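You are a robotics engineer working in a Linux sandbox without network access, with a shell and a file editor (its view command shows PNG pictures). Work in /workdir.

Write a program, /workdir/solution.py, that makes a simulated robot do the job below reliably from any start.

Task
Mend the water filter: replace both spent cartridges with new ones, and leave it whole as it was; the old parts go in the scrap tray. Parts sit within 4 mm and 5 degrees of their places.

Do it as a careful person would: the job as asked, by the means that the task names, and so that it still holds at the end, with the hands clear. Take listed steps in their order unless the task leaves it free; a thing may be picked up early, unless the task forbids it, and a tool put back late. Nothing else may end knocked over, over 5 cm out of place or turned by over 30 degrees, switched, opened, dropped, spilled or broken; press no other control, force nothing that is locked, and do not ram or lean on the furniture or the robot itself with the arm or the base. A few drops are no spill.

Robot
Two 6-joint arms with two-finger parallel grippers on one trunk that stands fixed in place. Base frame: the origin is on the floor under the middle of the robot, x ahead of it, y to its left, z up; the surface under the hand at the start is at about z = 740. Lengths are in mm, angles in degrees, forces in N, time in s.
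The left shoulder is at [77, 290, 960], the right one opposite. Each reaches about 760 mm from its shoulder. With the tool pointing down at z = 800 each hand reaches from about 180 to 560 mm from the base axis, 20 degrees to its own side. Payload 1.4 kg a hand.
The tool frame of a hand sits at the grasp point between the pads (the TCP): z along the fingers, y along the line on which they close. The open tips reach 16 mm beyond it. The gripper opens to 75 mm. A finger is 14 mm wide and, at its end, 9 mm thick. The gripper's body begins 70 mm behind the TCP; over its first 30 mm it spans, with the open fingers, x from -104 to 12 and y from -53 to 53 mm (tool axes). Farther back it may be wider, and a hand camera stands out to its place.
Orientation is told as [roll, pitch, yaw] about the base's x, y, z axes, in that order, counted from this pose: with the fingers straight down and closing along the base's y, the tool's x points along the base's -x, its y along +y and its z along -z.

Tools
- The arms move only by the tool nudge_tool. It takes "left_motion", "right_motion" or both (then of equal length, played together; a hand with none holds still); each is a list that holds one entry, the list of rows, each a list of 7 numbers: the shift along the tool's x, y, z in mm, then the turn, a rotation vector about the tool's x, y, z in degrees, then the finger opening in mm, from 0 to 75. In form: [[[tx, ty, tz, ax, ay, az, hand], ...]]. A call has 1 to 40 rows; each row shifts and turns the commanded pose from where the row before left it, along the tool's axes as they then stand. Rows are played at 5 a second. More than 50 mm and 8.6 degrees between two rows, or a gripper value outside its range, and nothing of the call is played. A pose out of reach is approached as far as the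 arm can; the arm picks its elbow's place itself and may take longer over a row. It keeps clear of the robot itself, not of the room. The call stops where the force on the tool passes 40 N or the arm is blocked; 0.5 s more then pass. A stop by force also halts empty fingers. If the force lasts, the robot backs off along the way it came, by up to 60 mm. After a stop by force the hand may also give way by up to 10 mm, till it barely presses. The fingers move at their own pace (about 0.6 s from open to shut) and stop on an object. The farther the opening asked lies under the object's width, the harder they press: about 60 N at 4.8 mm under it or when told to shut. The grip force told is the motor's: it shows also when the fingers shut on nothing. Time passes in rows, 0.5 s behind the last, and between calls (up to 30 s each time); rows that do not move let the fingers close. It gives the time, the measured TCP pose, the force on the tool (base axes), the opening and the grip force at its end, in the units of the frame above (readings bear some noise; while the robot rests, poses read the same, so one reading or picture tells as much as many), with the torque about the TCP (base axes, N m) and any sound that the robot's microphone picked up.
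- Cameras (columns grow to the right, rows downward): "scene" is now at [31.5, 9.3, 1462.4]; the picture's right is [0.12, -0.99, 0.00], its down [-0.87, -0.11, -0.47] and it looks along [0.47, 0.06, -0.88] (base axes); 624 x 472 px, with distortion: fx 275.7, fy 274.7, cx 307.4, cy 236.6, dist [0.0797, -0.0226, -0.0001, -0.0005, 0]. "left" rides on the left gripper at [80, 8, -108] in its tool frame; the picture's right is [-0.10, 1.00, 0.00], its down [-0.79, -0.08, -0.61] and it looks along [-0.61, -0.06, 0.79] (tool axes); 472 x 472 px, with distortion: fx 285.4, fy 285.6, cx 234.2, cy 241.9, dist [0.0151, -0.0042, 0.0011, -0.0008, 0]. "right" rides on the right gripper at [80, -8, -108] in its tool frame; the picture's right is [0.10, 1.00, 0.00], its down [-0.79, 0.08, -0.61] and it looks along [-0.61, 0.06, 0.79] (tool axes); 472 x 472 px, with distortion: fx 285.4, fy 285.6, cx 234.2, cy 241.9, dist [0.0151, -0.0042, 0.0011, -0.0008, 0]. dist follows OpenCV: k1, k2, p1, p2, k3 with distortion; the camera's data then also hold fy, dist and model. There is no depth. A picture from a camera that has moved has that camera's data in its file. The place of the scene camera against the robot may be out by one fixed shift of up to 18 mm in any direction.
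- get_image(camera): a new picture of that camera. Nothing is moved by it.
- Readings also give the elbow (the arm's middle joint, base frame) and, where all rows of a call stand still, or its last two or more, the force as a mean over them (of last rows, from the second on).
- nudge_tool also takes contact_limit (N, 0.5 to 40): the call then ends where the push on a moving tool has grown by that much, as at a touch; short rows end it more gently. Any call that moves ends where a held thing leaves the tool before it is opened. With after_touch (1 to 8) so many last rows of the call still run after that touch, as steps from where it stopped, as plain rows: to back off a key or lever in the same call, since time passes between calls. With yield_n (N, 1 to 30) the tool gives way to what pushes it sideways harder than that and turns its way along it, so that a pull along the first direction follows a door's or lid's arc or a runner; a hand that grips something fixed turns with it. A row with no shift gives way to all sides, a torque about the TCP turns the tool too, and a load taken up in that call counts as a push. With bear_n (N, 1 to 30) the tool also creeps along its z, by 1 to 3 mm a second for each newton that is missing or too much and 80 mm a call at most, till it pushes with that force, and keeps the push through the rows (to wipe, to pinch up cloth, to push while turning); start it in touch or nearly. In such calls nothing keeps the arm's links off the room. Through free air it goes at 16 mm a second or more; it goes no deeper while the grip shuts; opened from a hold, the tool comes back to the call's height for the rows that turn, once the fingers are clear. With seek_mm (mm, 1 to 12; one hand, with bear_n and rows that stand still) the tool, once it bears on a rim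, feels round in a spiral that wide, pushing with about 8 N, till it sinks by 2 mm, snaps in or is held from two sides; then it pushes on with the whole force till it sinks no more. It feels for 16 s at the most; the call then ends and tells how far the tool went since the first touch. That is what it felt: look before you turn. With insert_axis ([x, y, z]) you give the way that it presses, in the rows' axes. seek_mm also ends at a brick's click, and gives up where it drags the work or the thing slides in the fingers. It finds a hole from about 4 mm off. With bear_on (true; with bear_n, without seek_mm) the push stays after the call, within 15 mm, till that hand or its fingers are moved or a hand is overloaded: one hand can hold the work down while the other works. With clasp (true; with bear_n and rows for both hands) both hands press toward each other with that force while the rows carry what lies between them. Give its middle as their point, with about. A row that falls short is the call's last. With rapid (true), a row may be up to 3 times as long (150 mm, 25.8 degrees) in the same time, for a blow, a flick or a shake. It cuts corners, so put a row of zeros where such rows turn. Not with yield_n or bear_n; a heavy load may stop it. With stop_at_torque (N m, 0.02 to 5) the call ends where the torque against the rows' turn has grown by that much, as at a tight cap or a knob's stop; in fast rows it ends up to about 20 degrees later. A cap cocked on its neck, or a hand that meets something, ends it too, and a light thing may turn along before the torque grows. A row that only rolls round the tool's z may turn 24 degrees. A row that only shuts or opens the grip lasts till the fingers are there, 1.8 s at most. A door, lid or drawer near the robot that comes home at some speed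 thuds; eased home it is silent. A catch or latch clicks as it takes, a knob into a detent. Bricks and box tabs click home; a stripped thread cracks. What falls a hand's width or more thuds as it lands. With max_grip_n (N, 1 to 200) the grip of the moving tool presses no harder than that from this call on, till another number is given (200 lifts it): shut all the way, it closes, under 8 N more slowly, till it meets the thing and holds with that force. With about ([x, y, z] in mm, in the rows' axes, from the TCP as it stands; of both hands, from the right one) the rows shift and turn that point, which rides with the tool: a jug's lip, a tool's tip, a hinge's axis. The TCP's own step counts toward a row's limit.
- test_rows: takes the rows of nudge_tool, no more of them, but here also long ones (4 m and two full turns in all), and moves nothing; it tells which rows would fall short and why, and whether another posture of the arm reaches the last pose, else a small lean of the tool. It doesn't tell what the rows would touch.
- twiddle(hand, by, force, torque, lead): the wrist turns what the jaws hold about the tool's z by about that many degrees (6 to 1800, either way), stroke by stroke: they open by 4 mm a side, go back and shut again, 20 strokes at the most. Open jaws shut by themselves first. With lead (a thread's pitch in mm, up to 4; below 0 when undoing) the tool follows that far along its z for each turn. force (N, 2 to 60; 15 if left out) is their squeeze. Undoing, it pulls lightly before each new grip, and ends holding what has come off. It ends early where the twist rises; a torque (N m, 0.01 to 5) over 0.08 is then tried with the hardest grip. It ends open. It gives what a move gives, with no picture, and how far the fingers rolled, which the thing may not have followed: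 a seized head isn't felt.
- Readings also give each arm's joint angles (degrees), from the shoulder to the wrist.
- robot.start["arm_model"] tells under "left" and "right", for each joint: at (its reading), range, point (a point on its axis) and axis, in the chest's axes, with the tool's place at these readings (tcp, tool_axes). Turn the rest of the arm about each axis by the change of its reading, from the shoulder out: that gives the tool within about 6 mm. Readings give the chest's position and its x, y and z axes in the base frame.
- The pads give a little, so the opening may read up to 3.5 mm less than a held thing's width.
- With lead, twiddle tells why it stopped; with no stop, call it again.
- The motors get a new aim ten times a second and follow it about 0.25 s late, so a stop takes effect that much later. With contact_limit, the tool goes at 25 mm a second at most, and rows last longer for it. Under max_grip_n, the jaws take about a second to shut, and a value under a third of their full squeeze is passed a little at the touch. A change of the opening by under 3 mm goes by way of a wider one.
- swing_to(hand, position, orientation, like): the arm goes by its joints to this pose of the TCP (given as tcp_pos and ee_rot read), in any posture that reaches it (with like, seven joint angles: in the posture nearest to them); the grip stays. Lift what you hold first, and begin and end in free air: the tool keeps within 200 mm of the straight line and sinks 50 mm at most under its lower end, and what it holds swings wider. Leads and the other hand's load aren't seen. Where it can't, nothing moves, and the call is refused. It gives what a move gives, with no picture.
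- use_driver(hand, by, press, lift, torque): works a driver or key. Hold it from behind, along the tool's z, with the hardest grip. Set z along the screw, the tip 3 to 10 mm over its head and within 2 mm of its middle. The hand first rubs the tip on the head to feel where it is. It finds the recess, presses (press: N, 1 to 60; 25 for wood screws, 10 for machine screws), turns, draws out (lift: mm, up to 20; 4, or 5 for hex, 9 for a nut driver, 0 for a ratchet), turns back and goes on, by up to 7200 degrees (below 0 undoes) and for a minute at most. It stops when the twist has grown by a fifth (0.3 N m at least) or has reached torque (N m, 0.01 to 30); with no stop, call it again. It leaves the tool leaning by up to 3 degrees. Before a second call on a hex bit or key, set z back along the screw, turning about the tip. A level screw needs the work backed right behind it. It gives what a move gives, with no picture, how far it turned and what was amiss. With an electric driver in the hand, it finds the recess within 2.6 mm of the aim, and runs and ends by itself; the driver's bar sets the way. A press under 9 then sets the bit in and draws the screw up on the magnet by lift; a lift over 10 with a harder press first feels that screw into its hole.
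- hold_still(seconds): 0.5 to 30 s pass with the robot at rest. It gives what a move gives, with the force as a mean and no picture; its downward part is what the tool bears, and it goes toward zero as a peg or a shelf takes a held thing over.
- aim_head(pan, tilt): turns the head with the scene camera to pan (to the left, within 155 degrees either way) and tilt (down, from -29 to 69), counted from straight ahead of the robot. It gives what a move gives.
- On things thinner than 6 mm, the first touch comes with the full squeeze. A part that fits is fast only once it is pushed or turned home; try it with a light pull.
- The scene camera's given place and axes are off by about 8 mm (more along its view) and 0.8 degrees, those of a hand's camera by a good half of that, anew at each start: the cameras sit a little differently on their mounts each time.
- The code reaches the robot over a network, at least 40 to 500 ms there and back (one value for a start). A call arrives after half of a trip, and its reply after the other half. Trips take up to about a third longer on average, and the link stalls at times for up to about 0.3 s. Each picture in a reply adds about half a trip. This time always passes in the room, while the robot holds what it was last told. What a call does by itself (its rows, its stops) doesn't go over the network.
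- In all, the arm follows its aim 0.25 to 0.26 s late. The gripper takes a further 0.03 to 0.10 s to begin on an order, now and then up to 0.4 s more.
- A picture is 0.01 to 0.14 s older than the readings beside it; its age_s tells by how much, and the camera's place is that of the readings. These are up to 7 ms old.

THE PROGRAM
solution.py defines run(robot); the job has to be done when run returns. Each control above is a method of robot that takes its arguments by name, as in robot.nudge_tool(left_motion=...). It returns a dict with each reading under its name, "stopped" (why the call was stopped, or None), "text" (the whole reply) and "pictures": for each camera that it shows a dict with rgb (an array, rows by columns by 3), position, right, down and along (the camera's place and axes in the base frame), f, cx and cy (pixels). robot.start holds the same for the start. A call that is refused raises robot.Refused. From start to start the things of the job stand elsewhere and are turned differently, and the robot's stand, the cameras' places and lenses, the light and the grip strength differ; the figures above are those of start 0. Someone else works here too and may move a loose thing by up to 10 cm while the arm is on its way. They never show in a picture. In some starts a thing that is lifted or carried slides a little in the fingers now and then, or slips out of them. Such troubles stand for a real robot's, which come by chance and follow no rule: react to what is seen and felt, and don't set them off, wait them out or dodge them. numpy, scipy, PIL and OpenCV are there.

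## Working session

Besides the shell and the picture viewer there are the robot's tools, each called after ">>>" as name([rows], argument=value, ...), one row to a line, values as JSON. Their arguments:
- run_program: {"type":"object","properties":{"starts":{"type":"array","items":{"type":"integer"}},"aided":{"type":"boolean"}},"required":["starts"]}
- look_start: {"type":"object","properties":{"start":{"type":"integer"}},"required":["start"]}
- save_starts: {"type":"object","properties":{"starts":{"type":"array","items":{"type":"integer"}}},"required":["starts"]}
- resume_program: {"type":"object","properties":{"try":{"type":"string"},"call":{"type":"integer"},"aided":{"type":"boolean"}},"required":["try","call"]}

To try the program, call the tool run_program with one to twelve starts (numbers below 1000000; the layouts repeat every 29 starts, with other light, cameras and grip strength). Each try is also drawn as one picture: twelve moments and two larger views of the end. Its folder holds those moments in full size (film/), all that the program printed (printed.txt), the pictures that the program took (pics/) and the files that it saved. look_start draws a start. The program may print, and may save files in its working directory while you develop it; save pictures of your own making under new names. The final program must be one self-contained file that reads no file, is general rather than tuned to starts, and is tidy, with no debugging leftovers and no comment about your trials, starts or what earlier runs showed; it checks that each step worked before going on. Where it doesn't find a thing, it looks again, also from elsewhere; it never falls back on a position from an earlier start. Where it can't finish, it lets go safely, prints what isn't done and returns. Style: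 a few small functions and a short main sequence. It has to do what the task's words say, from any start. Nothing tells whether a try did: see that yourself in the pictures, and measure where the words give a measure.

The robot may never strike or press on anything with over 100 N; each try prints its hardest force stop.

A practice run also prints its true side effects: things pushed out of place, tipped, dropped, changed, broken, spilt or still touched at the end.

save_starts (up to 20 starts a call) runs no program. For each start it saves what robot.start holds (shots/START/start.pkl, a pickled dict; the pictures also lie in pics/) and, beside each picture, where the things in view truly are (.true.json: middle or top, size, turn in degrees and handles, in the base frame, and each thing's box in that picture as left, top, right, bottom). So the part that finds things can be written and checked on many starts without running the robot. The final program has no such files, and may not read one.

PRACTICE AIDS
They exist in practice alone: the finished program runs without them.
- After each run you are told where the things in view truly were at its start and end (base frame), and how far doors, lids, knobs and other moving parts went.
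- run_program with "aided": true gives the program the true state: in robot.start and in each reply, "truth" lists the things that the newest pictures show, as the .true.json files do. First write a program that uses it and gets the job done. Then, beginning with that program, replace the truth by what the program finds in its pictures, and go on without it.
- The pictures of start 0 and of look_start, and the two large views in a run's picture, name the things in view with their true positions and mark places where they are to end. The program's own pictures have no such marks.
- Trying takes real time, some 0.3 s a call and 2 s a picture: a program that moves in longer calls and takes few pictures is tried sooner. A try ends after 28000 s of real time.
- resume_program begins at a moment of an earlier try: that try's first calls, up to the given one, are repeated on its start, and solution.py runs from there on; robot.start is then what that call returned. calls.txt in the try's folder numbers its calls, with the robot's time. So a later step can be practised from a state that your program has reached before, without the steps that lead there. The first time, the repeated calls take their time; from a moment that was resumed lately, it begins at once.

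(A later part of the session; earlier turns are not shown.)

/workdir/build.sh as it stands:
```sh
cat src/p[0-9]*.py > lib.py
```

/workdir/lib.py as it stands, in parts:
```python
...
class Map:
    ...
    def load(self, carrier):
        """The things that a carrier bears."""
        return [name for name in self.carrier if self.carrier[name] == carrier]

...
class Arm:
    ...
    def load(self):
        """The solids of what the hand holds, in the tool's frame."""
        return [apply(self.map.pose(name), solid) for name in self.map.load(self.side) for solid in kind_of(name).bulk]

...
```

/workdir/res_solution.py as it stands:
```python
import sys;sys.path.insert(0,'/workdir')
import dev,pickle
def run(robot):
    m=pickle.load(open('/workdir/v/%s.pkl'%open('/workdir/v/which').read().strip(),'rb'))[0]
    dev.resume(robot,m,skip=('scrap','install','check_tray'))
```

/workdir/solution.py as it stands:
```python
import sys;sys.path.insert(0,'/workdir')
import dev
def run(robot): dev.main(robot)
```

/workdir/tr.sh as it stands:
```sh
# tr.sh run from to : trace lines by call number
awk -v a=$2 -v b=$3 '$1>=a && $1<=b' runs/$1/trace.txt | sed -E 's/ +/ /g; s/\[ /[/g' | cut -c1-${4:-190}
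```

```bash
cd /workdir; cat src/p1.py src/p2.py; sh tr.sh 043_start209 225 275 170
```

```text
"""Replace the two spent cartridges of the water filter and put its hood back.

The cameras fit outline models of the parts (pictures, sight). One Kalman filter turns
these fits into the places of the parts and into a calibration of the two arms (map).
Grips, viewpoints and ways are chosen from the map (planning, handling). Each step of
the job is checked, and tried again in another way after a trouble; see run at the end.

Lengths are in mm, angles in degrees, forces in N; poses are 4 x 4 matrices.
"""
import itertools
from collections import namedtuple
from contextlib import suppress

import cv2
import numpy as np
from numpy.linalg import inv, norm
from scipy.linalg import block_diag
from scipy.spatial import ConvexHull
from scipy.spatial.transform import Rotation

TABLE = 740.0
UP = np.array([0.0, 0.0, 1.0])
SIDES = {"left": 1, "right": -1}
DIRECTIONS = np.array([(np.cos(rise) * np.cos(angle), np.cos(rise) * np.sin(angle), np.sin(rise))
                       for rise in np.radians(np.arange(-90, 91, 10))
                       for angle in np.linspace(0, 2 * np.pi, 1 + int(59 * np.cos(rise)), endpoint=False)])


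class Trouble(Exception):
    """A step did not work."""


# ---------------------------------------------------------------- geometry

def turn(x=0.0, y=0.0, z=0.0):
    """The pose that turns by this rotation vector."""
    pose = np.eye(4)
    pose[:3, :3] = cv2.Rodrigues(np.radians([x, y, z]))[0]
    return pose


def shift(x=0.0, y=0.0, z=0.0):
    pose = np.eye(4)
    pose[:3, 3] = x, y, z
    return pose


def from_six(six):
    return shift(*six[:3]) @ turn(*six[3:])


def to_six(pose):
    """The shift and the rotation vector of a pose."""
    return np.r_[pose[:3, 3], np.degrees(cv2.Rodrigues(pose[:3, :3].copy())[0].ravel())]


def apply(pose, points):
    return np.asarray(points) @ pose[:3, :3].T + pose[:3, 3]


def backed(poses, *distances):
    """For each tool pose, those that lie these distances behind it."""
    return np.asarray(poses)[..., None, :, :] @ np.array([shift(z=-distance) for distance in distances])


def bearing(vector):
    return np.degrees(np.arctan2(vector[1], vector[0]))


def lean(pose):
    """The angle between a pose's z axis and the vertical."""
    return np.degrees(np.arccos(np.clip(pose[2, 2], -1, 1)))


def between(start, end, step=35.0, angle=6.0):
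    """Poses along the straight way from start to end, without the start."""
    way, spin = end[:3, 3] - start[:3, 3], to_six(inv(start) @ end)[3:]
    count = int(max(1, np.ceil(norm(way) / step), np.ceil(norm(spin) / angle)))
    return [shift(*way * k / count) @ start @ turn(*spin * k / count) for k in range(1, count + 1)]


# -------------------------------------------------------------- kinematics

DOWN = np.diag([-1.0, 1.0, -1.0, 1.0])
WRIST = np.array([-44.0, 0.0, -166.3])
LOWEST = np.array([-148.0, -75.0, 24.0, -88.0, 2.0, -118.0])
HIGHEST = np.array([173.0, 118.0, 150.0, 88.0, 178.0, 118.0])


def tool_at(point, heading, tilt):
    """A tool pose with level jaws whose fingers are tilted from straight down toward the heading."""
    return shift(*point) @ turn(z=heading) @ turn(y=-tilt) @ DOWN


def shoulder(side):
    return np.array([60.0, 300.0 * SIDES[side], 960.0])


def chain(side, q):
    """The tool's pose at these joint angles, and a point on and the axis of each joint."""
    sign = SIDES[side]
    links = [shoulder(side), (20, 0, 0), (0, 0, 264), (245, 0, 60), (0, 0, -74), (0, 0, 0)]
    axes = np.array([(0, 0, -sign), (0, 1, 0), (0, 1, 0), (0, 1, 0), (sign, 0, 0), (0, 0, sign)], float)
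    pose, points = np.eye(4), []
    for k, angle in enumerate(q - np.array([0, 0, 90, 90, 90, 0])):
        pose = pose @ shift(*links[k]) @ turn(*axes[k] * angle)
        points.append(pose[:3, 3])
        axes[k] = pose[:3, :3] @ axes[k]
    return pose @ DOWN @ shift(*-WRIST), np.array(points), axes


def angles(side, poses):
    """The joint angles for one or many tool poses; beyond reach the elbow comes out straight."""
    sign, axes = SIDES[side], np.moveaxis((poses @ DOWN)[..., :3, :3], (-2, -1), (0, 1))
    x, y, z = np.moveaxis(poses[..., :3, :] @ np.r_[WRIST, 1] - shoulder(side), -1, 0)
    swing = np.arctan2(y, x)
    ahead = np.cos(swing) * axes[0] + np.sin(swing) * axes[1]
    across = np.cos(swing) * axes[1] - np.sin(swing) * axes[0]
    pitch = np.arctan2(ahead[2], axes[2, 2])
    out, up = np.hypot(x, y) - 20 + 74 * np.sin(pitch), z + 74 * np.cos(pitch)
    upper, fore = 264.0, np.hypot(245, 60)
    bend = np.arccos(np.clip((out ** 2 + up ** 2 - upper ** 2 - fore ** 2) / (2 * upper * fore), -1, 1))
    lift = np.arctan2(out, up) - np.arctan2(fore * np.sin(bend), upper + fore * np.cos(bend))
    elbow = bend + np.arctan2(60, 245)
    aside, roll = np.arcsin(np.clip(-across[2], -1, 1)), np.arctan2(across[0], across[1])
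    joints = [-sign * swing, lift, elbow, pitch - lift - elbow + np.pi, np.pi / 2 + sign * aside, sign * roll]
    return np.degrees(np.stack(joints, -1))


def levers(side, q, point):
    """The torque on each joint, in N m, for each N along x, y and z at a point of the tool."""
    pose, points, axes = chain(side, q)
    return np.cross(axes, apply(pose, point) - points) / 1000


def read_tool(reply, side):
    roll, pitch, yaw = reply[side + "_ee_rot"]
    return shift(*reply[side + "_tcp_pos"]) @ turn(z=yaw) @ turn(y=pitch) @ turn(x=roll) @ DOWN


# ------------------------------------------------------------------ shapes
# A solid is the convex hull of its corners. The looks of a thing are solids with a colour,
# its bulk is what the arms keep clear of, and its stances are the ways it may rest on the
# table: (pose, turns about the vertical, spread).

Kind = namedtuple("Kind", "looks bulk stances weight", defaults=[0])


def lathe(*rings, x=0.0, count=40):
    """An upright round solid from rings (radius, height)."""
    around = (np.arange(count) + 0.5) * 2 * np.pi / count
    return np.vstack([np.c_[x + r * np.cos(around), r * np.sin(around), np.full(count, z)] for r, z in rings])


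def slab(length, width, bottom, top, radius, taper=0.0):
    """A block with rounded upright edges."""
    corners = lathe((radius - taper, bottom), (radius, top), count=16)
    corners[:, :2] += np.sign(corners[:, :2]) * (length / 2 - radius, width / 2 - radius)
    return corners


def box(xs, ys, zs):
    return np.array(list(itertools.product(xs, ys, zs)), float)


def rod(start, end, radius):
    ball = lathe((0.5, -0.87), (1, 0), (0.5, 0.87), count=8) * radius
    return np.vstack([ball + start, ball + end])


def jaws(parts, opening):
    """The solids of both fingers, from those of one."""
    return [(np.array(part) + (0, opening / 2, 0)) * (1, side, 1) for part in parts for side in (1, -1)]


def cartridge(colour):
    """A cartridge, counted from the middle of its cap."""
    looks = [(lathe((21.7, -8.1), (21.7, 5.9), (19.4, 8.4)), "blue"), (lathe((21.8, -84.7), (21.8, -8.1)), colour)]
    stances = [(shift(z=100.5), [0], (12, 12, 4, 0.7, 0.7, 0)),
               (shift(z=23) @ turn(y=90), range(0, 360, 20), (3, 12, 12, 12, 4, 0))]
    stances += [(shift(z=height) @ turn(y=angle), range(0, 360, 20), (12, 12, 12, 12, 12, 0))
                for height, angle in ((48, 70), (76, 45), (60, 90))]
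    stances += [(shift(z=138), [0], (12, 12, 8, 6, 6, 0))]
    return Kind(looks, [lathe((22, -84), (22, 8.5), count=16), lathe((7, -100.5), (7, -84), count=8)], stances, 1.0)


def leaflet():
    """The leaning card with the two blue circles of its drawing; the wall stands behind it."""
    card = shift(0, -94, 1) @ turn(x=61)
    circles = [(apply(card, lathe((19.5, 0), x=x) + (0, 67, 0)), "blue") for x in (48.5, 116.5)]
    sheet = apply(card, box((-210, 210), (0, 303), [0]))
    bulk = [np.vstack([sheet, box((-210, 210), [97], [0])]), box((-900, 900), (120, 200), (0, 700))]
    return Kind(circles + [(sheet, "white")], bulk, [(np.eye(4), range(-114, -60, 6), FLAT)])


FLAT = (15, 15, 0.3, 0.1, 0.1, 8)
NUDGED = (2, 2, 0, 0, 0, 1.5)
SOCKETS = [shift(37, 0, 130.5), shift(-37, 0, 130.5)]
HOOD_SEAT = shift(z=30)
KINDS = {
    "tray": Kind([(slab(141, 171, 0, 29, 13.5, taper=2.6), "red")],
                 [box((x * 64, x * 71), (-86, 86), (0, 30)) for x in (1, -1)]
                 + [box((-71, 71), (y * 79, y * 86), (0, 30)) for y in (1, -1)],
                 [(np.eye(4), range(0, 360, 12), FLAT)]),
    "filter": Kind([(lathe((20.6, 41.6), (20.6, 44.9), x=x), "blue") for x in (37, -37)]
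                   + [(slab(125.2, 50.4, 30.4, 41.6, 0.3), "grey")],
                   [box((-82, 126), (-45, 45), (0, 30)), box((-63, 63), (-25, 25), (30, 45)),
                    box((93, 107), (-56, 28), (30, 177))],
                   [(np.eye(4), range(-160, -15, 8), FLAT)]),
    "hood": Kind([(slab(59, 12, 121, 139, 2), "black"), (slab(134, 58.5, 0, 119.2, 3), "clear")],
                 [box((-30, 30), (-7, 7), (121, 139)), box((-68, 68), (-30, 30), (0, 121))],
                 [(np.eye(4), range(0, 360, 10), (15, 15, 1, 0.3, 0.3, 8)),
                  (shift(z=40), range(0, 360, 10), (15, 15, 15, 8, 8, 8))]
                 + [(shift(z=29.3) @ turn(x=x), range(0, 360, 12), (15, 6, 15, 6, 8, 6)) for x in (90, -90)], 2.0),
    "leaflet": leaflet(),
    "holder": Kind([(slab(151, 71, 0, 5, 2), "grey")],
                   [box((-75, 75), (-35, 35), (0, 5))] + [lathe((17, 5), (17, 22), x=x, count=12) for x in (37, -37)],
                   [(np.eye(4), range(0, 360, 12), FLAT)]),
    "spent": cartridge("brown"),
    "fresh": cartridge("white"),
}

FINGER_LOOKS = [[(8, 0, 13.8), (8, 2.2, 13.8), (0.8, 0, 15.6), (0.8, 1.2, 15.6), (-5.2, 0, 13.7),
                 (8, 7.2, -13.7), (8, 1, -13.7), (-21, 0.5, -2.2)],
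                [(8, 9.1, -17.7), (8, 22.8, -50.7), (8, 12, -50.7), (8, 4, -17.7)]]
FINGER_WAIST = [(8, 0, -14), (8, 7.5, -14), (-33, 0, -14), (-33, 3, -14)]
FINGER_BULK = [[(8, 0, 14), (8, 2.5, 14), (1, 0, 16), (-5, 0, 14)] + FINGER_WAIST,
               FINGER_WAIST + [(8, 23, -51), (8, 23, -70), (8, 2, -70), (-84, 2, -64)]]
CAMERA = box((58, 102), (-28, 28), (-130, -90))
HAND_BULK = [box((-104, 12), (-56, 56), (-100, -60)), box((-84, 0), (-42, 42), (-200, -100)),
             box((0, 70), (-15, 15), (-135, -105)), CAMERA]


def kind_of(name):
    return KINDS[name.split()[0]]


def foot_of(name):
    return np.array([0, 0, kind_of(name).bulk[-1][:, 2].min()])


def extents(solids, directions):
    """How far each solid reaches in each direction."""
    starts = np.cumsum([0] + [len(solid) for solid in solids[:-1]])
    return np.maximum.reduceat(np.float32(np.vstack(solids) @ directions.T), starts)


def gap(solids, others):
    """A lower bound on the distance between two sets of solids; below zero where they overlap."""
    return (-extents(others, -DIRECTIONS)[None] - extents(solids, DIRECTIONS)[:, None]).max(2).min()


def hand_bulk(pose, opening):
    return [apply(pose, solid) for solid in jaws(FINGER_BULK, opening) + HAND_BULK]


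def arm_bulk(side, pose, opening):
    """The solids of an arm whose tool is at this pose: fingers, hand, wrist, forearm, upper arm."""
    _, (_, base, elbow, pitch, wrist, _), axes = chain(side, angles(side, pose))
    knuckle = elbow + np.cross(pitch - elbow, axes[2]) / 4
    motor = wrist + axes[4] * SIDES[side] * 70
    links = [rod(wrist, motor, 40), rod(pitch, wrist, 52), rod(knuckle, pitch, 46), rod(base, elbow, 55)]
    return hand_bulk(pose, opening) + links


225 477 =move (498,-548,907 t40 h-29) r miss [-1.9 2.4 -2.8] [0.1 0.5 0. ] F[-3 2 0] w74.8
226 479 =settle r miss [0. 0.8 0.3] [0.1 -0. -0. ] F[0 0 0] w74.8
227 479 =look right hod DOUBT {'spent 1'} ERR 
228 482 =move (518,-559,880 t40 h-30) r miss [0.9 0.5 -0.1] [-0.2 -0.1 -0.1] F[-3 2 -1] w74.8
228 482 =settle r miss [0.9 0.5 -0.1] [-0.2 -0.1 -0.1] F[-3 2 -1] w74.8
229 484 =jaws 0 F[-4 2 0] w59.2
230 486 =move (518,-558,905 t40 h-29) r miss [2.8 -1.2 -3. ] [0. -0.1 0. ] F[1 0 -2] w59.2
231 488 =move (518,-558,935 t40 h-29) r miss [1.7 -1.2 -3.3] [0. -0.1 0. ] F[-1 0 -3] w59.2
232 488 =look right hod[in hand [-0.4 -3.3 140.3] l1] DOUBT {'spent 1'} ERR 
233 492 !! stopped in row 9 (right hand): the held thing left the tool; the commanded pose is now the measured one None 
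233 492 TROUBLE the right arm was stopped
233 492 recover 
238 498 =jaws 0 F[0 0 -1] w0.0
239 500 =jaws 75 F[0 -1 0] w74.8
239 500 put_on_hood 
240 502 =travel (520,-373,1026 t25 h-9) r miss [1.5 -2.3 1.7] [0.4 -0.6 0.4] F[-7 1 -3] w74.8
241 502 =look right hod(35,-21,-3|3) let DOUBT {'spent 1'} ERR 
241 502 pick hood
241 502 grasp right hood (628,-404,879 t40 h-27) grip (-0,-4,140 t40 h90)
242 506 =jaws 75 F[-2 0 -1] w74.8
243 509 =travel (582,-381,940 t40 h-27) r miss [-2.3 -1. -3.9] [-0.1 0.7 -0.1] F[-3 0 -2] w74.8
244 511 =move (582,-381,940 t40 h-27) r miss [-0.2 0.1 -2.4] [0.1 0. -0.3] F[-3 -1 -1] w74.8
244 511 =settle r miss [-0.2 0.1 -2.4] [0.1 0. -0.3] F[-3 -1 -1] w74.8
245 511 =look right hod DOUBT {'spent 1'} ERR 
246 514 =move (608,-394,906 t40 h-27) r miss [1.3 -0.4 0.6] [0.4 -0.3 0.3] F[2 1 1] w74.8
246 514 =settle r miss [1.3 -0.4 0.6] [0.4 -0.3 0.3] F[2 1 1] w74.8
247 514 =look right hod DOUBT {'spent 1'} ERR 
248 516 =move (628,-404,879 t40 h-27) r miss [-0.1 0.7 2.2] [0.4 -0.3 0.1] F[-6 0 0] w74.8
253 524 =settle r miss [1.1 0.4 -0.4] [-0. -0.1 0.3] F[1 0 1] w74.8
254 526 =jaws 0 F[-1 0 0] w58.9
255 528 =move (629,-404,904 t40 h-27) r miss [-0.6 0.1 -4.7] [0.1 0.2 -0. ] F[-4 1 -3] w58.9
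256 530 =move (629,-404,934 t40 h-27) r miss [0.6 0.2 -4.3] [0.1 0.2 -0. ] F[2 0 -4] w58.9
257 530 =look right hod[in hand [-0.2 -3. 139.9] l0] DOUBT {'spent 1'} ERR 
258 535 !! stopped in row 13 (right hand): the held thing left the tool; the commanded pose is now the measured one thud 
258 535 TROUBLE the right arm was stopped
258 535 recover 
263 541 =jaws 0 F[0 0 1] w0.1
264 543 =jaws 75 F[0 0 1] w74.9
264 543 put_on_hood 
265 546 =travel (460,-298,1065 t25 h0) r miss [-1.3 0.3 -1. ] [0.3 0.2 0.5] F[-3 0 -3] w74.9
266 546 =look right fir sp2 try let DOUBT {'spent 1', 'hood'} ERR 
267 552 =travel (301,-299,1091 t40 h0) r miss [-2.6 0. 0.5] [0.3 -0.1 0.2] F[-1 0 0] w74.9
268 552 =look right fir try let DOUBT {'spent 1', 'hood'} ERR 
269 556 =travel (250,-420,1040 t10 h-30) r miss [0.3 -0.3 -4. ] [0.2 0.7 0.1] F[1 -1 0] w74.9
270 556 =look scene fir sp1 try let hor DOUBT {'hood'} ERR 
271 562 =travel (395,-176,1061 t40 h-35) r miss [-0.5 0.7 -3. ] [0.2 0.4 -0.4] F[0 -1 0] w74.9
272 562 =look right sp2 let DOUBT {'hood'} ERR 
273 567 =travel (325,-189,1059 t25 h-3) r miss [-3.6 -2.7 0.7] [0.1 -0.1 0.5] F[0 0 0] w74.9
274 567 =look right fir sp1 sp2 try let DOUBT {'hood'} ERR 
275 573 =travel (328,-393,1059 t25 h-10) r miss [-2.4 1.9 0.5] [0.3 -0.2 0.3] F[0 1 2] w74.9
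```

```bash
cd /workdir; sed -n 120,140p dev.py; python3 - <<'E'
from off import *
import pickle
s=pickle.load(open('runs/043_start209/states.pkl','rb'))
m=pickle.loads(s[266]);print(m[0].carrier,m[1])
pickle.dump(m,open('v/m209.pkl','wb'))
E
echo m209 > v/which; cp res_solution.py solution.py; sh build.sh; ls runs | tail -3; sed -n 262,268p runs/043_start209/calls.txt | cut -c1-150
```

```text
        job=J.__new__(J);job.robot=rob;job.map=m;job.sight=Sight(rob,m);job.sight.tuned|=set(SIDES)
        job.arms={s:Arm(rob,m,s) for s in SIDES};job.troubles=0;job.grip=hood_grips()[0];job.origin=None;job.eyes=[]
        for s in SIDES:
            r=rob.swing_to(hand=s,position=list(rob.start[s+'_tcp_pos']),orientation=list(rob.start[s+'_ee_rot']))
        m.note(r);G.job=job
        if bare is not None: job.sight.bare|=bare
        job.sight.doubted.add('hood');return job
    lib.Job=make;lib.survey=lambda job:job.sight.look('scene',['hood']) and None
    for n in skip: setattr(lib,n,lambda *a:None)
    main(robot)
{'filter': None, 'spent 1': None, 'spent 2': None, 'hood': None, 'tray': None, 'leaflet': None, 'holder': None, 'fresh 1': 'filter', 'fresh 2': 'filter'} {'spent 1', 'hood'}
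043_start215
043_start216
043_start217
262 539.5 s swing_to
263 541.0 s nudge_tool
264 542.9 s nudge_tool
265 545.8 s nudge_tool
266 546.0 s get_image
267 551.7 s nudge_tool
268 551.9 s get_image
```

>>> resume_program(try="043_start209", call=264, aided=true)

```text
start 209: the program ran to its end; ended at 1010 s after 209 calls; force stops 0; side effects: none; picture: runs/044_start209/film.png
truly, at the start (base frame, mm): water filter middle [468.0, -42.0, 828.0], turned -83.0 degrees; filter hood middle [470.0, -20.0, 839.0], turned -83.0 degrees; fresh cartridge middle [360.0, -31.0, 794.0], turned 28.0 degrees; fresh cartridge middle [389.0, 183.0, 794.0], turned -72.0 degrees; spent cartridge middle [466.0, 16.0, 825.0], turned -83.0 degrees; spent cartridge middle [474.0, -57.0, 825.0], turned -83.0 degrees; filter scrap top [435.0, -240.0, 744.0], turned -90.0 degrees; scrap tray middle [435.0, -240.0, 755.0], turned -90.0 degrees; cartridge holder middle [470.0, 200.0, 751.0], turned -90.0 degrees; filter leaflet middle [669.0, -89.0, 873.0], turned -89.0 degrees
truly, at the end (base frame, mm): water filter middle [468.0, -42.0, 828.0], turned -83.0 degrees; filter hood middle [687.0, -601.0, 770.0], turned -81.0 degrees; fresh cartridge middle [458.0, 94.0, 762.0], turned -101.0 degrees; fresh cartridge middle [474.0, -58.0, 825.0], turned -156.0 degrees; spent cartridge middle [476.0, -228.0, 766.0], turned -179.0 degrees; spent cartridge middle [386.0, -230.0, 766.0], turned 1.0 degrees; filter scrap top [435.0, -240.0, 744.0], turned -90.0 degrees; scrap tray middle [435.0, -240.0, 755.0], turned -90.0 degrees; cartridge holder middle [470.0, 200.0, 751.0], turned -90.0 degrees
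Gave up: no hand can take hood. Not done: put the hood back, check the tray.
23 the right arm was stopped; 58 not found: hood; 84 no hand can take hood; 100 no hand can take hood; 133 not found: hood; 152 no hand can take hood; 170 no hand can take hood; 186 no hand can take hood; 204 no hand can take hood;
calls 210 t 1010.4 cpu 112
```

```bash
cd /workdir; grep -n -E "TROUBLE|shove|!!|look" runs/044_start209/trace.txt | cut -c1-170 | head -70; python3 fin.py 043 | grep 209
```

```text
1:  3  545  =look scene sp1 try let hor DOUBT {'hood'} ERR 
4:  5  549   =look right try let DOUBT {'hood'} ERR 
6:  7  556   =look right fir hod(4,-207,-6|4) try let DOUBT {'spent 2'} ERR fresh2(-8,74,-2|-1)
14: 11  566     =look right hod(-1,-0,0|0) DOUBT {'spent 2'} ERR 
17: 15  572     =look right hod DOUBT {'spent 2'} ERR 
23: 22  584   =look right hod[in hand [ -0.3  -3.8 140.8] l0] DOUBT {'spent 2'} ERR 
24: 23  589   !! stopped in row 12 (right hand): the held thing left the tool; the commanded pose is now the measured one thud 
25: 23  589   TROUBLE the right arm was stopped
31: 31  601   =look right  DOUBT {'spent 2', 'hood'} ERR 
33: 33  605   =look right  DOUBT {'spent 2', 'hood'} ERR 
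35: 35  610   =look scene sp1 sp2(-8,13,-4|2) try let hor DOUBT {'hood'} ERR spent2(6,-0,-2|1)
37: 37  614   =look right let DOUBT {'hood'} ERR 
39: 39  619   =look right try let DOUBT {'hood'} ERR 
41: 41  624   =look right  DOUBT {'hood'} ERR 
43: 43  629   =look right fir try let DOUBT {'hood'} ERR fresh2(-8,74,-2|-1)
45: 45  635   =look right  DOUBT {'hood'} ERR 
47: 47  641   =look right sp1 sp2(-2,0,3|1) try let DOUBT {'hood'} ERR 
49: 49  647   =look right sp1 try let DOUBT {'holder', 'hood'} ERR 
52: 52  659   =look left hor DOUBT {'hood'} ERR 
54: 54  664   =look left let hor DOUBT {'hood'} ERR 
56: 56  669   =look left hor DOUBT {'hood'} ERR 
58: 58  674   =look left hor DOUBT {'hood'} ERR 
59: 58  674   TROUBLE not found: hood
64: 65  689   =look right  DOUBT {'hood'} ERR 
66: 67  695   =look right let DOUBT {'hood'} ERR 
68: 69  700   =look scene sp1 sp2 try let hor DOUBT {'hood'} ERR 
70: 71  705   =look right hod(45,-24,27|93) ERR hood(3,-4,0|-0)
72: 71  705    shove_hood [ 686.8 -544.6  770.1] h-10 l89
74: 73  710     =look right  ERR 
86: 84  737    =shove_hood [ 688.4 -584.7  770.1] h15 l89
87: 84  737    TROUBLE no hand can take hood
91: 90  746   =look right  DOUBT {'hood'} ERR 
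93: 92  750   =look right  DOUBT {'hood'} ERR 
95: 94  754   =look scene sp1 sp2 try let hor DOUBT {'hood'} ERR 
97: 96  758   =look right  DOUBT {'hood'} ERR 
99: 98  763   =look right hod(-1,-8,1|5) ERR hood(2,-3,2|1)
101: 98  763    shove_hood [ 689.2 -598.9  771.6] h10 l89
103:100  770     =look right  DOUBT {'hood'} ERR 
104:100  770    =shove_hood [ 689.2 -598.9  771.6] h10 l89
105:100  770    TROUBLE no hand can take hood
109:106  778   =look right  DOUBT {'hood'} ERR 
111:108  782   =look right  DOUBT {'hood'} ERR 
113:110  786   =look scene sp1 sp2 try let hor DOUBT {'hood'} ERR spent2(4,-0,1|-0)
115:112  792   =look right  DOUBT {'hood'} ERR 
117:114  796   =look right  DOUBT {'hood'} ERR 
119:116  800   =look right try let DOUBT {'hood'} ERR 
121:118  805   =look right  DOUBT {'hood'} ERR 
123:120  811   =look right sp1 sp2 try let DOUBT {'hood'} ERR 
125:122  817   =look right try let DOUBT {'hood'} ERR 
127:124  824   =look right sp1 try let DOUBT {'hood'} ERR 
130:127  835   =look left hor DOUBT {'hood'} ERR 
132:129  841   =look left try let DOUBT {'hood'} ERR 
134:131  846   =look left hor DOUBT {'hood'} ERR 
136:133  850   =look left hor DOUBT {'hood'} ERR 
137:133  850   TROUBLE not found: hood
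142:140  865   =look right  DOUBT {'hood'} ERR 
144:142  868   =look right  DOUBT {'hood'} ERR 
146:144  873   =look scene sp1 sp2 try let hor DOUBT {'hood'} ERR 
148:146  877   =look right  DOUBT {'hood'} ERR 
150:148  882   =look right  DOUBT {'hood'} ERR 
152:150  886   =look right sp2 hod(-1,-2,-0|0) try let ERR hood(2,-6,0|1)
154:150  886    shove_hood [ 688.6 -601.   770.5] h10 l90
156:152  892     =look right  DOUBT {'hood'} ERR 
157:152  892    =shove_hood [ 688.6 -601.   770.5] h10 l90
158:152  892    TROUBLE no hand can take hood
162:158  901   =look right  DOUBT {'hood'} ERR 
164:160  905   =look right  DOUBT {'hood'} ERR 
166:162  910   =look scene sp1 sp2 try let hor DOUBT {'hood'} ERR 
168:164  914   =look right  DOUBT {'hood'} ERR 
170:166  918   =look right  DOUBT {'hood'} ERR 
043_start209 1.0/1 1.0/1 hood 554.9/-54/90 filter 0/0
```

View /workdir/runs/044_start209/film.png

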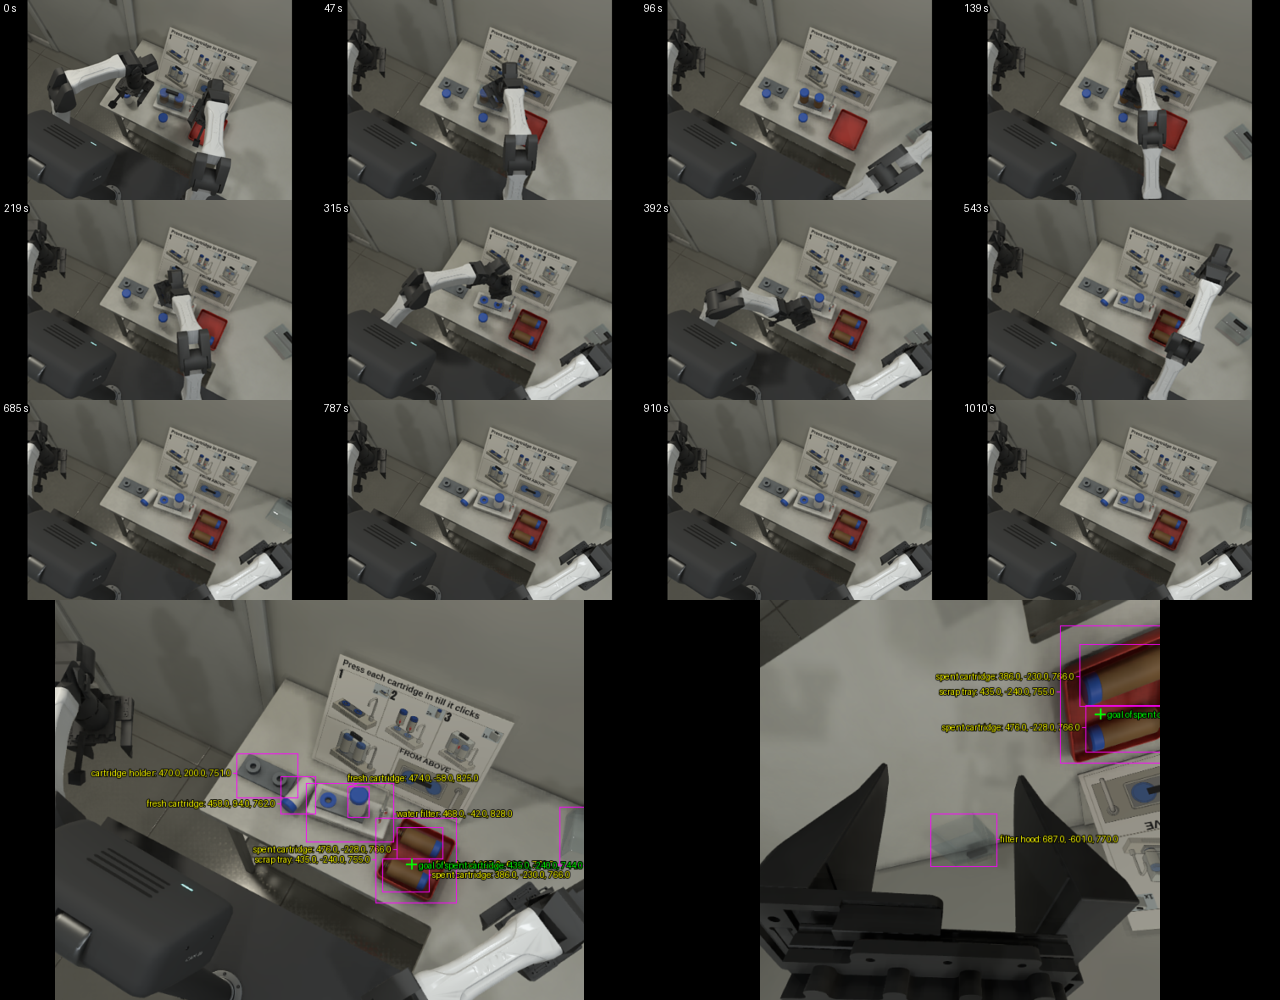

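```bash
cd /workdir; cat src/p7.py; cat src/p5.py
```

```text
# -------------------------------------------------------------------- arms

FRICTION = np.array([0.25, 1.0, 0.8, 0.8, 0.55, 0.55])
FINE = np.array([0.08, 0.1, 0.12, 0.2, 0.2, 0.3])
STIFFNESS = np.radians([80, 80, 80, 10, 10, 10])
REST = {side: tool_at((250, 420 * sign, 1040), 30 * sign, 10) for side, sign in SIDES.items()}


class Arm:
    """Moves a tool to true poses. Each joint's command leads its aim by what friction and load hold back."""

    def __init__(self, robot, world, side):
        self.robot, self.map, self.side = robot, world, side
        self.command, self.opening, self.heard = read_tool(robot.start, side), 75.0, ""
        self.lead = np.array([-FRICTION, FRICTION])

    def pose(self):
        return self.map.place(self.side)

    def held(self):
        return next(iter(self.map.load(self.side)), None)

    def send(self, aims):
        """Command these joint angles one after the other."""
        poses = [self.command]
        for q in aims:
            poses += between(poses[-1], chain(self.side, q)[0], 48, 8.4)
        for k in range(0, len(poses) - 1, 40):
            part = poses[k:k + 41]
            rows = [[*to_six(inv(start) @ end).tolist(), self.opening] for start, end in zip(part, part[1:])]
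            reply = self.robot.nudge_tool(**{self.side + "_motion": [rows]})
            self.map.note(reply)
            self.command, self.heard = part[-1], self.heard + reply.get("heard", "")
            if reply["stopped"] or "out of reach" in reply["text"]:
                self.command = read_tool(reply, self.side)
                raise Trouble(f"the {self.side} arm was stopped")

    def anchor(self):
        """Aim the arm at where it stands; after a stop, the robot's own aim is not known."""
        reply = self.robot.hold_still(seconds=0.5)
        position, rotation, joints = (reply[self.side + key] for key in ("_tcp_pos", "_ee_rot", "_joint angles"))
        self.command = read_tool(reply, self.side)
        with suppress(self.robot.Refused):
            reply = self.robot.swing_to(hand=self.side, position=position, orientation=rotation, like=joints)
        self.map.note(reply)

    def bearing_up(self, q, force):
        """The command that has the tool bear this many N upward at these joint angles."""
        return q + levers(self.side, q, (0, 0, 0))[:, 2] * force / STIFFNESS

    def follow(self, goals, fine=1.0):
        """Pass through these joint readings and come to rest at the last; gives which way each joint went."""
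        q, ways, aims = self.map.joints[self.side], np.zeros(6), []
        weight = kind_of(self.held()).weight if self.held() else 0
        for goal in goals:
            going = np.abs(goal - q) > FINE * fine
            ways, q = np.where(going, np.sign(goal - q), ways), np.where(going, goal, q)
            rest = self.bearing_up(goal, weight) + self.lead.mean(0)
            aims.append(rest + ways * np.ptp(self.lead, axis=0) / 2)
        self.send(aims + aims[-1:] * 2 + [rest])
        return ways

    def move(self, pose, step=20.0):
        """Go to a pose in a straight line."""
        self.follow([self.map.reading(self.side, point) for point in between(self.pose(), pose, step)])

    def settle(self, pose, within=1.5, point=(0, 0, 0)):
        """Correct until a point of the tool is that near to where the pose has it."""
        goal = self.map.reading(self.side, pose)
        for _ in range(7):
            miss = (apply(self.pose(), point) - apply(pose, point)) * (1, 1, 0.5)
            if max(norm(miss), norm(to_six(inv(pose) @ self.pose())[3:])) < within:
                return
            ways = self.follow([goal], within)
            short = np.clip(goal - self.map.joints[self.side], -0.6, 0.6)
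            self.lead += short * np.where(ways == [[-1], [1]], 0.6, 0.3) * np.abs(ways)
            self.lead = np.clip(self.lead, FRICTION * [[-3.5], [-1.5]], FRICTION * [[1.5], [3.5]])

    def load(self):
        """The solids of what the hand holds, in the tool's frame."""
        return [apply(self.map.pose(name), solid) for name in self.map.load(self.side) for solid in kind_of(name).bulk]

    def travel(self, pose):
        """Go to a pose around whatever is in the way."""
        self.follow(Room(self.map, self.side).route(pose, self.map.width[self.side], self.load()))

    def rest(self):
        if norm(self.pose()[:3, 3] - REST[self.side][:3, 3]) > 40:
            self.travel(REST[self.side])

    def back_off(self):
        """Get out from between things: upward with a load, else backward."""
        room, pose = Room(self.map, self.side), self.pose()
        ways = [] if self.held() else [pose @ shift(z=-back) for back in (30, 60, 90)]
        ways += [shift(z=up) @ pose for up in range(20, 170, 20)]
        ways = [pose] + [way for way in ways if room.strain(way) < np.inf]
        way = max(ways, key=lambda way: min(room.gap(way, self.map.width[self.side], self.load()), 15))
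        if way is not pose:
            self.move(way)

    def push(self, force, pose):
        """Press down with this many N where a held thing stands, keeping the tool turned as in this pose."""
        foot = apply(self.map.pose(self.held()), foot_of(self.held()))
        q = self.map.reading(self.side, shift(*apply(self.pose(), foot) - apply(pose, foot)) @ pose)
        with suppress(Trouble):
            self.send([self.bearing_up(q, -force) + self.lead.mean(0)] * 4)

    def press(self, aim, height, forces):
        """Lower a held thing to aim(height) and press ever harder, till it clicks or plainly stands on a rim.

        Gives how far it has stayed over aim(0).
        """
        self.heard = ""
        self.move(aim(height), 4)
        for force in forces:
            self.push(force, aim(0))
            if "snap" in self.heard or force > 5 and self.pose()[2, 3] - aim(0)[2, 3] > 11:
                break
        self.push(0, aim(0))
        return self.pose()[2, 3] - aim(0)[2, 3]

    def jaws(self, opening):
        self.opening = float(opening)
        self.send([angles(self.side, self.command)] * 4)


# ------------------------------------------------------------------- sight

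SPENT, FRESH = ["spent 1", "spent 2"], ["fresh 1", "fresh 2"]
THINGS = ["filter", "tray", "leaflet", "holder", "hood"] + FRESH + SPENT
MOUNTED = dict(zip(SPENT + ["hood"], SOCKETS + [HOOD_SEAT]))
WEIGHTS = {"white": 0.5, "grey": 0.5, "clear": 0.2}
ENOUGH = 0.62
CELL = 10
GRID = box(range(160, 800, CELL), range(-900, 600, CELL), [TABLE])


def quality(found, looks):
    """The share of an outline that the picture bears out; faint edges count less."""
    weights = np.array([WEIGHTS.get(colour, 1) for _, colour in looks])
    return (found.agreed @ weights) / (found.shown @ weights + 6)


def even_quality(found):
    """The share of an outline that the picture bears out, with each solid counting the same."""
    return np.mean(found.agreed / (found.shown + 6))


def onto_ray(pose, point, origin, ray):
    """Slide a pose over the table until a point of it lies on a ray."""
    point = apply(pose, point)
    return shift(*origin + ray * (point[2] - origin[2]) / min(ray[2], -0.01) - point) @ pose


def promise(view, pose, layers, depth):
    """A quick rating of a pose: are the colours right just inside its outline, and other outside?"""
    spots, normals, colours, _ = outline(view, pose, layers)
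    pixels, step = view.project(apply(pose, spots)), normals * depth
    change = view.image[view.cells(pixels - step)] - view.image[view.cells(pixels + step)]
    plain = contrast(change[:, None], colours)[:, 0] > np.where(np.isin(colours, PALE), 0.04, 0.07)
    right = view.shows(colours, pixels - step) & plain
    return right.sum() / (len(right) + 3)


def telling(view, pose, looks, others, hidden):
    """The layers of a thing that have the colour by which it is sought."""
    layers = layered(view, pose, looks, others, hidden)
    return [layer for layer in layers if layer[1] == layers[0][1]]


def in_view(view, pose, looks, others):
    """Is most of the outline of a thing's telling solids unhidden?"""
    shown = outline(view, pose, telling(view, pose, looks, others, view.hidden))[0]
    return len(shown) > 4 + 0.55 * len(outline(view, pose, telling(view, pose, looks, [], view.hidden * 0))[0])


class Sight:
    """Takes pictures and keeps the map up to date with them.

    It also knows which points of the grid were seen bare, and which things were missed where the map has them.
    """

    def __init__(self, robot, world):
        self.robot, self.map = robot, world
        self.bare, self.doubted, self.stray = np.zeros(len(GRID), bool), set(), 190
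        self.tuned = {"scene"}

    def parts(self, name):
        """The things that move as one with this one, with their poses from it."""
        if name != "filter":
            return {name: np.eye(4)}
        mounted = {part: self.map.pose(part) for part in self.map.load(name)} if name in self.map.slot else MOUNTED
        return {**mounted, name: np.eye(4)}

    def looks(self, name):
        """The coloured solids of a thing and its parts, those of its telling colour first."""
        looks = [(apply(pose, corners), colour) for part, pose in self.parts(name).items()
                 for corners, colour in kind_of(part).looks]
        return sorted(looks, key=lambda solid: solid[1] != kind_of(name).looks[0][1])

    def others(self, view, name, shade=None):
        """The solids of all other things in the camera's frame; with a shade, only those of that colour."""
        eye = inv(self.map.eye(view))
        places = {other: eye @ self.map.place(other) for other in self.map.carrier if other not in self.parts(name)}
        return [apply(places[other], corners) for other in places for corners, colour in kind_of(other).looks
                if colour == shade or not shade and colour != "clear"]

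    def picture(self, camera):
        for side in SIDES:
            self.map.loosen(side + " play", PLAY / 4)
        return View(camera, self.robot.get_image(camera=camera)["pictures"][camera])

    def lock_on(self, view, name, looks, seeds, enough):
        """Fit something from several starts around where it is expected, and learn from the best fit."""
        expected, slopes = self.map.expect(view, name)
        doubt = slopes @ self.map.cov @ slopes.T * 4
        fits = [fit(view, seed @ expected, looks, [], doubt, 14) for seed in seeds]
        found = max(fits, key=lambda found: quality(found, looks))
        return quality(found, looks) > enough and self.map.learn(expected, slopes, found, 60)

    def check_camera(self, side):
        """Find how a hand's camera sits, from the outline of its own fingers."""
        looks = [(corners, "black") for corners in jaws(FINGER_LOOKS, self.map.width[side])]
        seeds = [shift(*seed) for seed in itertools.product((-4, 4), (-4, 4), (-9, 0, 9))]
        return self.lock_on(self.picture(side), side, looks, seeds, 0.4)

    def tune(self, view):
        """An arm's errors are large at first: its camera is trusted only once it has found the filter."""
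        if view.camera not in self.tuned:
            seeds = [turn(*seed) for seed in itertools.product(range(-8, 9, 4), repeat=2)]
            locked = "filter" in self.map.carrier and self.lock_on(view, "filter", self.looks("filter"), seeds, ENOUGH)
            if locked or self.search(view, "filter"):
                self.tuned.add(view.camera)
        return view.camera in self.tuned

    def hide_arms(self, view):
        eye = inv(self.map.eye(view))
        for side in SIDES:
            solids = arm_bulk(side, self.map.place(side), self.map.width[side])
            for solid in solids[:5] if side == view.camera else solids:
                view.paint(view.hidden, apply(eye, solid))

    def note_bare_table(self, view):
        cells = view.cells(view.project(apply(inv(self.map.eye(view)), GRID)))
        white = view.masks[COLOURS.index("white")][cells] & (view.image[cells].mean(1) > 0.8)
        self.bare |= white & (view.hidden[cells] == 0)

    def bareness(self, point, radius):
        """The share of a disc on the table that was seen bare."""
        return self.bare[norm((GRID - point)[:, :2], axis=1) < radius].sum() / (np.pi * (radius / CELL) ** 2)

    def look(self, camera, wanted=(), stray=190):
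        """Take a picture, follow the things in it and seek the wanted ones that far around; gives the things seen."""
        view, self.stray = self.picture(camera), stray
        self.hide_arms(view)
        if not self.tune(view):
            return []
        known = [name for name in THINGS if name in self.map.carrier and self.map.carrier[name] != "filter"]
        scores = {name: self.follow(view, name) for name in known}
        seen = [name for name in scores if scores[name] == 1]
        for name in THINGS:
            if name not in seen and not self.map.carrier.get(name):
                due = name not in scores or self.should_show(view, name)
                missed = due and scores.get(name, 1) < 0.35
                if missed:
                    self.doubted.add(name)
                if (missed or name in wanted and (due or name in self.doubted)) and self.search(view, name):
                    seen.append(name)
        for name in self.map.load(None):
            self.map.ground(name)
        self.note_bare_table(view)
        seen = [part for name in seen for part in self.parts(name)]
        self.doubted -= set(seen)
        return seen

    def should_show(self, view, name):
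        return in_view(view, inv(self.map.eye(view)) @ self.map.place(name), self.looks(name), self.others(view, name))

    def refit_slid(self, view, name, expected, doubt, found):
        """Try whether a held thing has slid or swung in the fingers; gives the better fit."""
        looks, others, slides = self.looks(name), self.others(view, name), self.map.slides(name)
        fits = [fit(view, expected @ from_six(seed @ slides), looks, others, doubt + slides.T @ slides * 30, 12)
                for seed in itertools.product((0, 7, 14, 22, 30), (-12, 0, 12))]
        slid = max(fits, key=even_quality)
        if even_quality(slid) > max(even_quality(found) + 0.08, 0.5):
            self.map.give(name, 10)
            return slid
        return found

    def follow(self, view, name):
        """Fit a thing where the map has it; gives 1 if it is there, else the quality of the fit."""
        looks, others, held = self.looks(name), self.others(view, name), self.map.carrier[name]
        spread = kind_of(name).stances[0][2]
        if held:
            self.map.give(name, 0.7)
        expected, slopes = self.map.expect(view, name)
        doubt = slopes @ self.map.cov @ slopes.T * 4 + np.diag(spread) ** 2 / (400 if held else 50)
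        reach = min(3 + np.sqrt(np.trace(doubt[:3, :3])) * view.focal[0] / norm(expected[:3, 3]) / 2, 16)
        found = fit(view, expected, looks, others, doubt, reach)
        if held == view.camera and quality(found, looks) < 0.8:
            found = self.refit_slid(view, name, expected, doubt, found)
        trusted = held or reach < 10 or in_view(view, found.pose, looks, others)
        if quality(found, looks) < (0.5 if held else ENOUGH) or not trusted:
            return quality(found, looks)
        if self.map.learn(expected, slopes, found):
            return 1
        if held in (None, view.camera):
            self.map.set(name, np.full(6, 4) if held else spread, self.map.place(name), held)
        return int(self.map.learn(*self.map.expect(view, name), found))

    def patches(self, view, name):
        """Rays to the patches of a thing's telling colour that nothing else accounts for, and their scale."""
        (corners, colour), eye = self.looks(name)[0], self.map.eye(view)
        scale = np.ptp(corners, axis=0)[:2].mean() * view.focal[0] / max(eye[2, 3] - TABLE - 60, 100) / 4
        taken = view.hidden.copy()
        for points in self.others(view, name, colour):
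            view.paint(taken, points)
        blurred = cv2.GaussianBlur(np.float32(view.masks[COLOURS.index(colour)] & (taken == 0)), (0, 0), scale)
        peaks = (blurred == cv2.dilate(blurred, np.ones((9, 9)))) & (blurred > 0.08) & (blurred < 0.97)
        peaks = sorted(np.argwhere(peaks), key=lambda peak: -blurred[tuple(peak)])
        return [eye[:3, :3] @ view.ray(peak[::-1]) for peak in peaks[:14]], scale

    def plausible(self, name, place):
        """A thing is on the table, not turned round or far from where the map has it, and no mere drawing."""
        known = self.map.place(name) if name in self.map.carrier else shift(*place[:3, 3]) @ turn(z=-90)
        near = norm((place - known)[:2, 3]) < self.stray and (name in SPENT + FRESH or place[:3, 0] @ known[:3, 0] > 0)
        real = name not in FRESH or "leaflet" in self.map.carrier
        return near and real and 150 < place[0, 3] < 850 and abs(place[1, 3]) < 850

    def candidates(self, view, name):
        """Fits of a thing in each of its stances on the patches of its colour: (score, fit, guess, spread)."""
        looks, others, eye = self.looks(name), self.others(view, name), self.map.eye(view)
        rays, scale = self.patches(view, name)
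        middles = [corners.mean(0) for corners, colour in looks if colour == looks[0][1]][:2]
        slack = 0.7 if view.camera in self.tuned else np.repeat((100, 16), 3)

        def rating(guess):
            return promise(view, guess, layered(view, guess, looks, [], view.hidden), 1 + scale / 3)

        for rank, (stance, turns, spread) in enumerate(kind_of(name).stances):
            guesses = [onto_ray(shift(z=TABLE) @ turn(z=angle) @ stance, middle, eye[:3, 3], ray)
                       for ray, middle, angle in itertools.product(rays, middles, turns)]
            guesses = [inv(eye) @ guess for guess in guesses if self.plausible(name, guess)]
            for guess in sorted(guesses, key=rating)[-8:]:
                found = fit(view, guess, looks, others, np.diag(np.square(spread) + slack), max(4, scale))
                yield quality(found, looks) - 0.03 * rank, found, eye @ guess, np.array(spread)

    def search(self, view, name):
        """Seek a thing anywhere in a view; gives whether it was found."""
        looks, others = self.looks(name), self.others(view, name)
        fits = sorted(self.candidates(view, name), key=lambda item: -item[0])
        for score, found, guess, spread in fits:
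            if (score > max(ENOUGH, fits[0][0] - 0.15) and in_view(view, found.pose, looks, others)
                    and self.has_room(name, self.map.eye(view) @ found.pose)
                    and promise(view, found.pose, telling(view, found.pose, looks, others, view.hidden), 2) > 0.6):
                return self.record(view, name, found, guess, spread)
        return False

    def has_room(self, name, place):
        """Could a thing be at this place without being inside another? Some things fit into the hood."""
        rest = [other for other in self.map.carrier if other not in self.parts(name)
                and not ("hood" in (name, other) and {name, other} & {"filter", *SPENT, *FRESH})]
        return not rest or gap([apply(place, solid) for solid in kind_of(name).bulk], self.map.bulk(rest)) > -15

    def record(self, view, name, found, guess, spread):
        """Take in a thing found by a search: where the map had it after all, or at a new place."""
        if name in self.map.carrier and self.map.learn(*self.map.expect(view, name), found):
            return True
        parts, step = self.parts(name), to_six(inv(guess) @ self.map.eye(view) @ found.pose)
        self.map.set(name, spread * np.where(spread > 5, 4, 1), guess @ from_six(step * (spread > 5)))
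        for part in list(parts)[:-1]:
            self.map.set(part, np.zeros(6), self.map.place(name) @ parts[part], name)
        return self.map.learn(*self.map.expect(view, name), found, np.inf)
```

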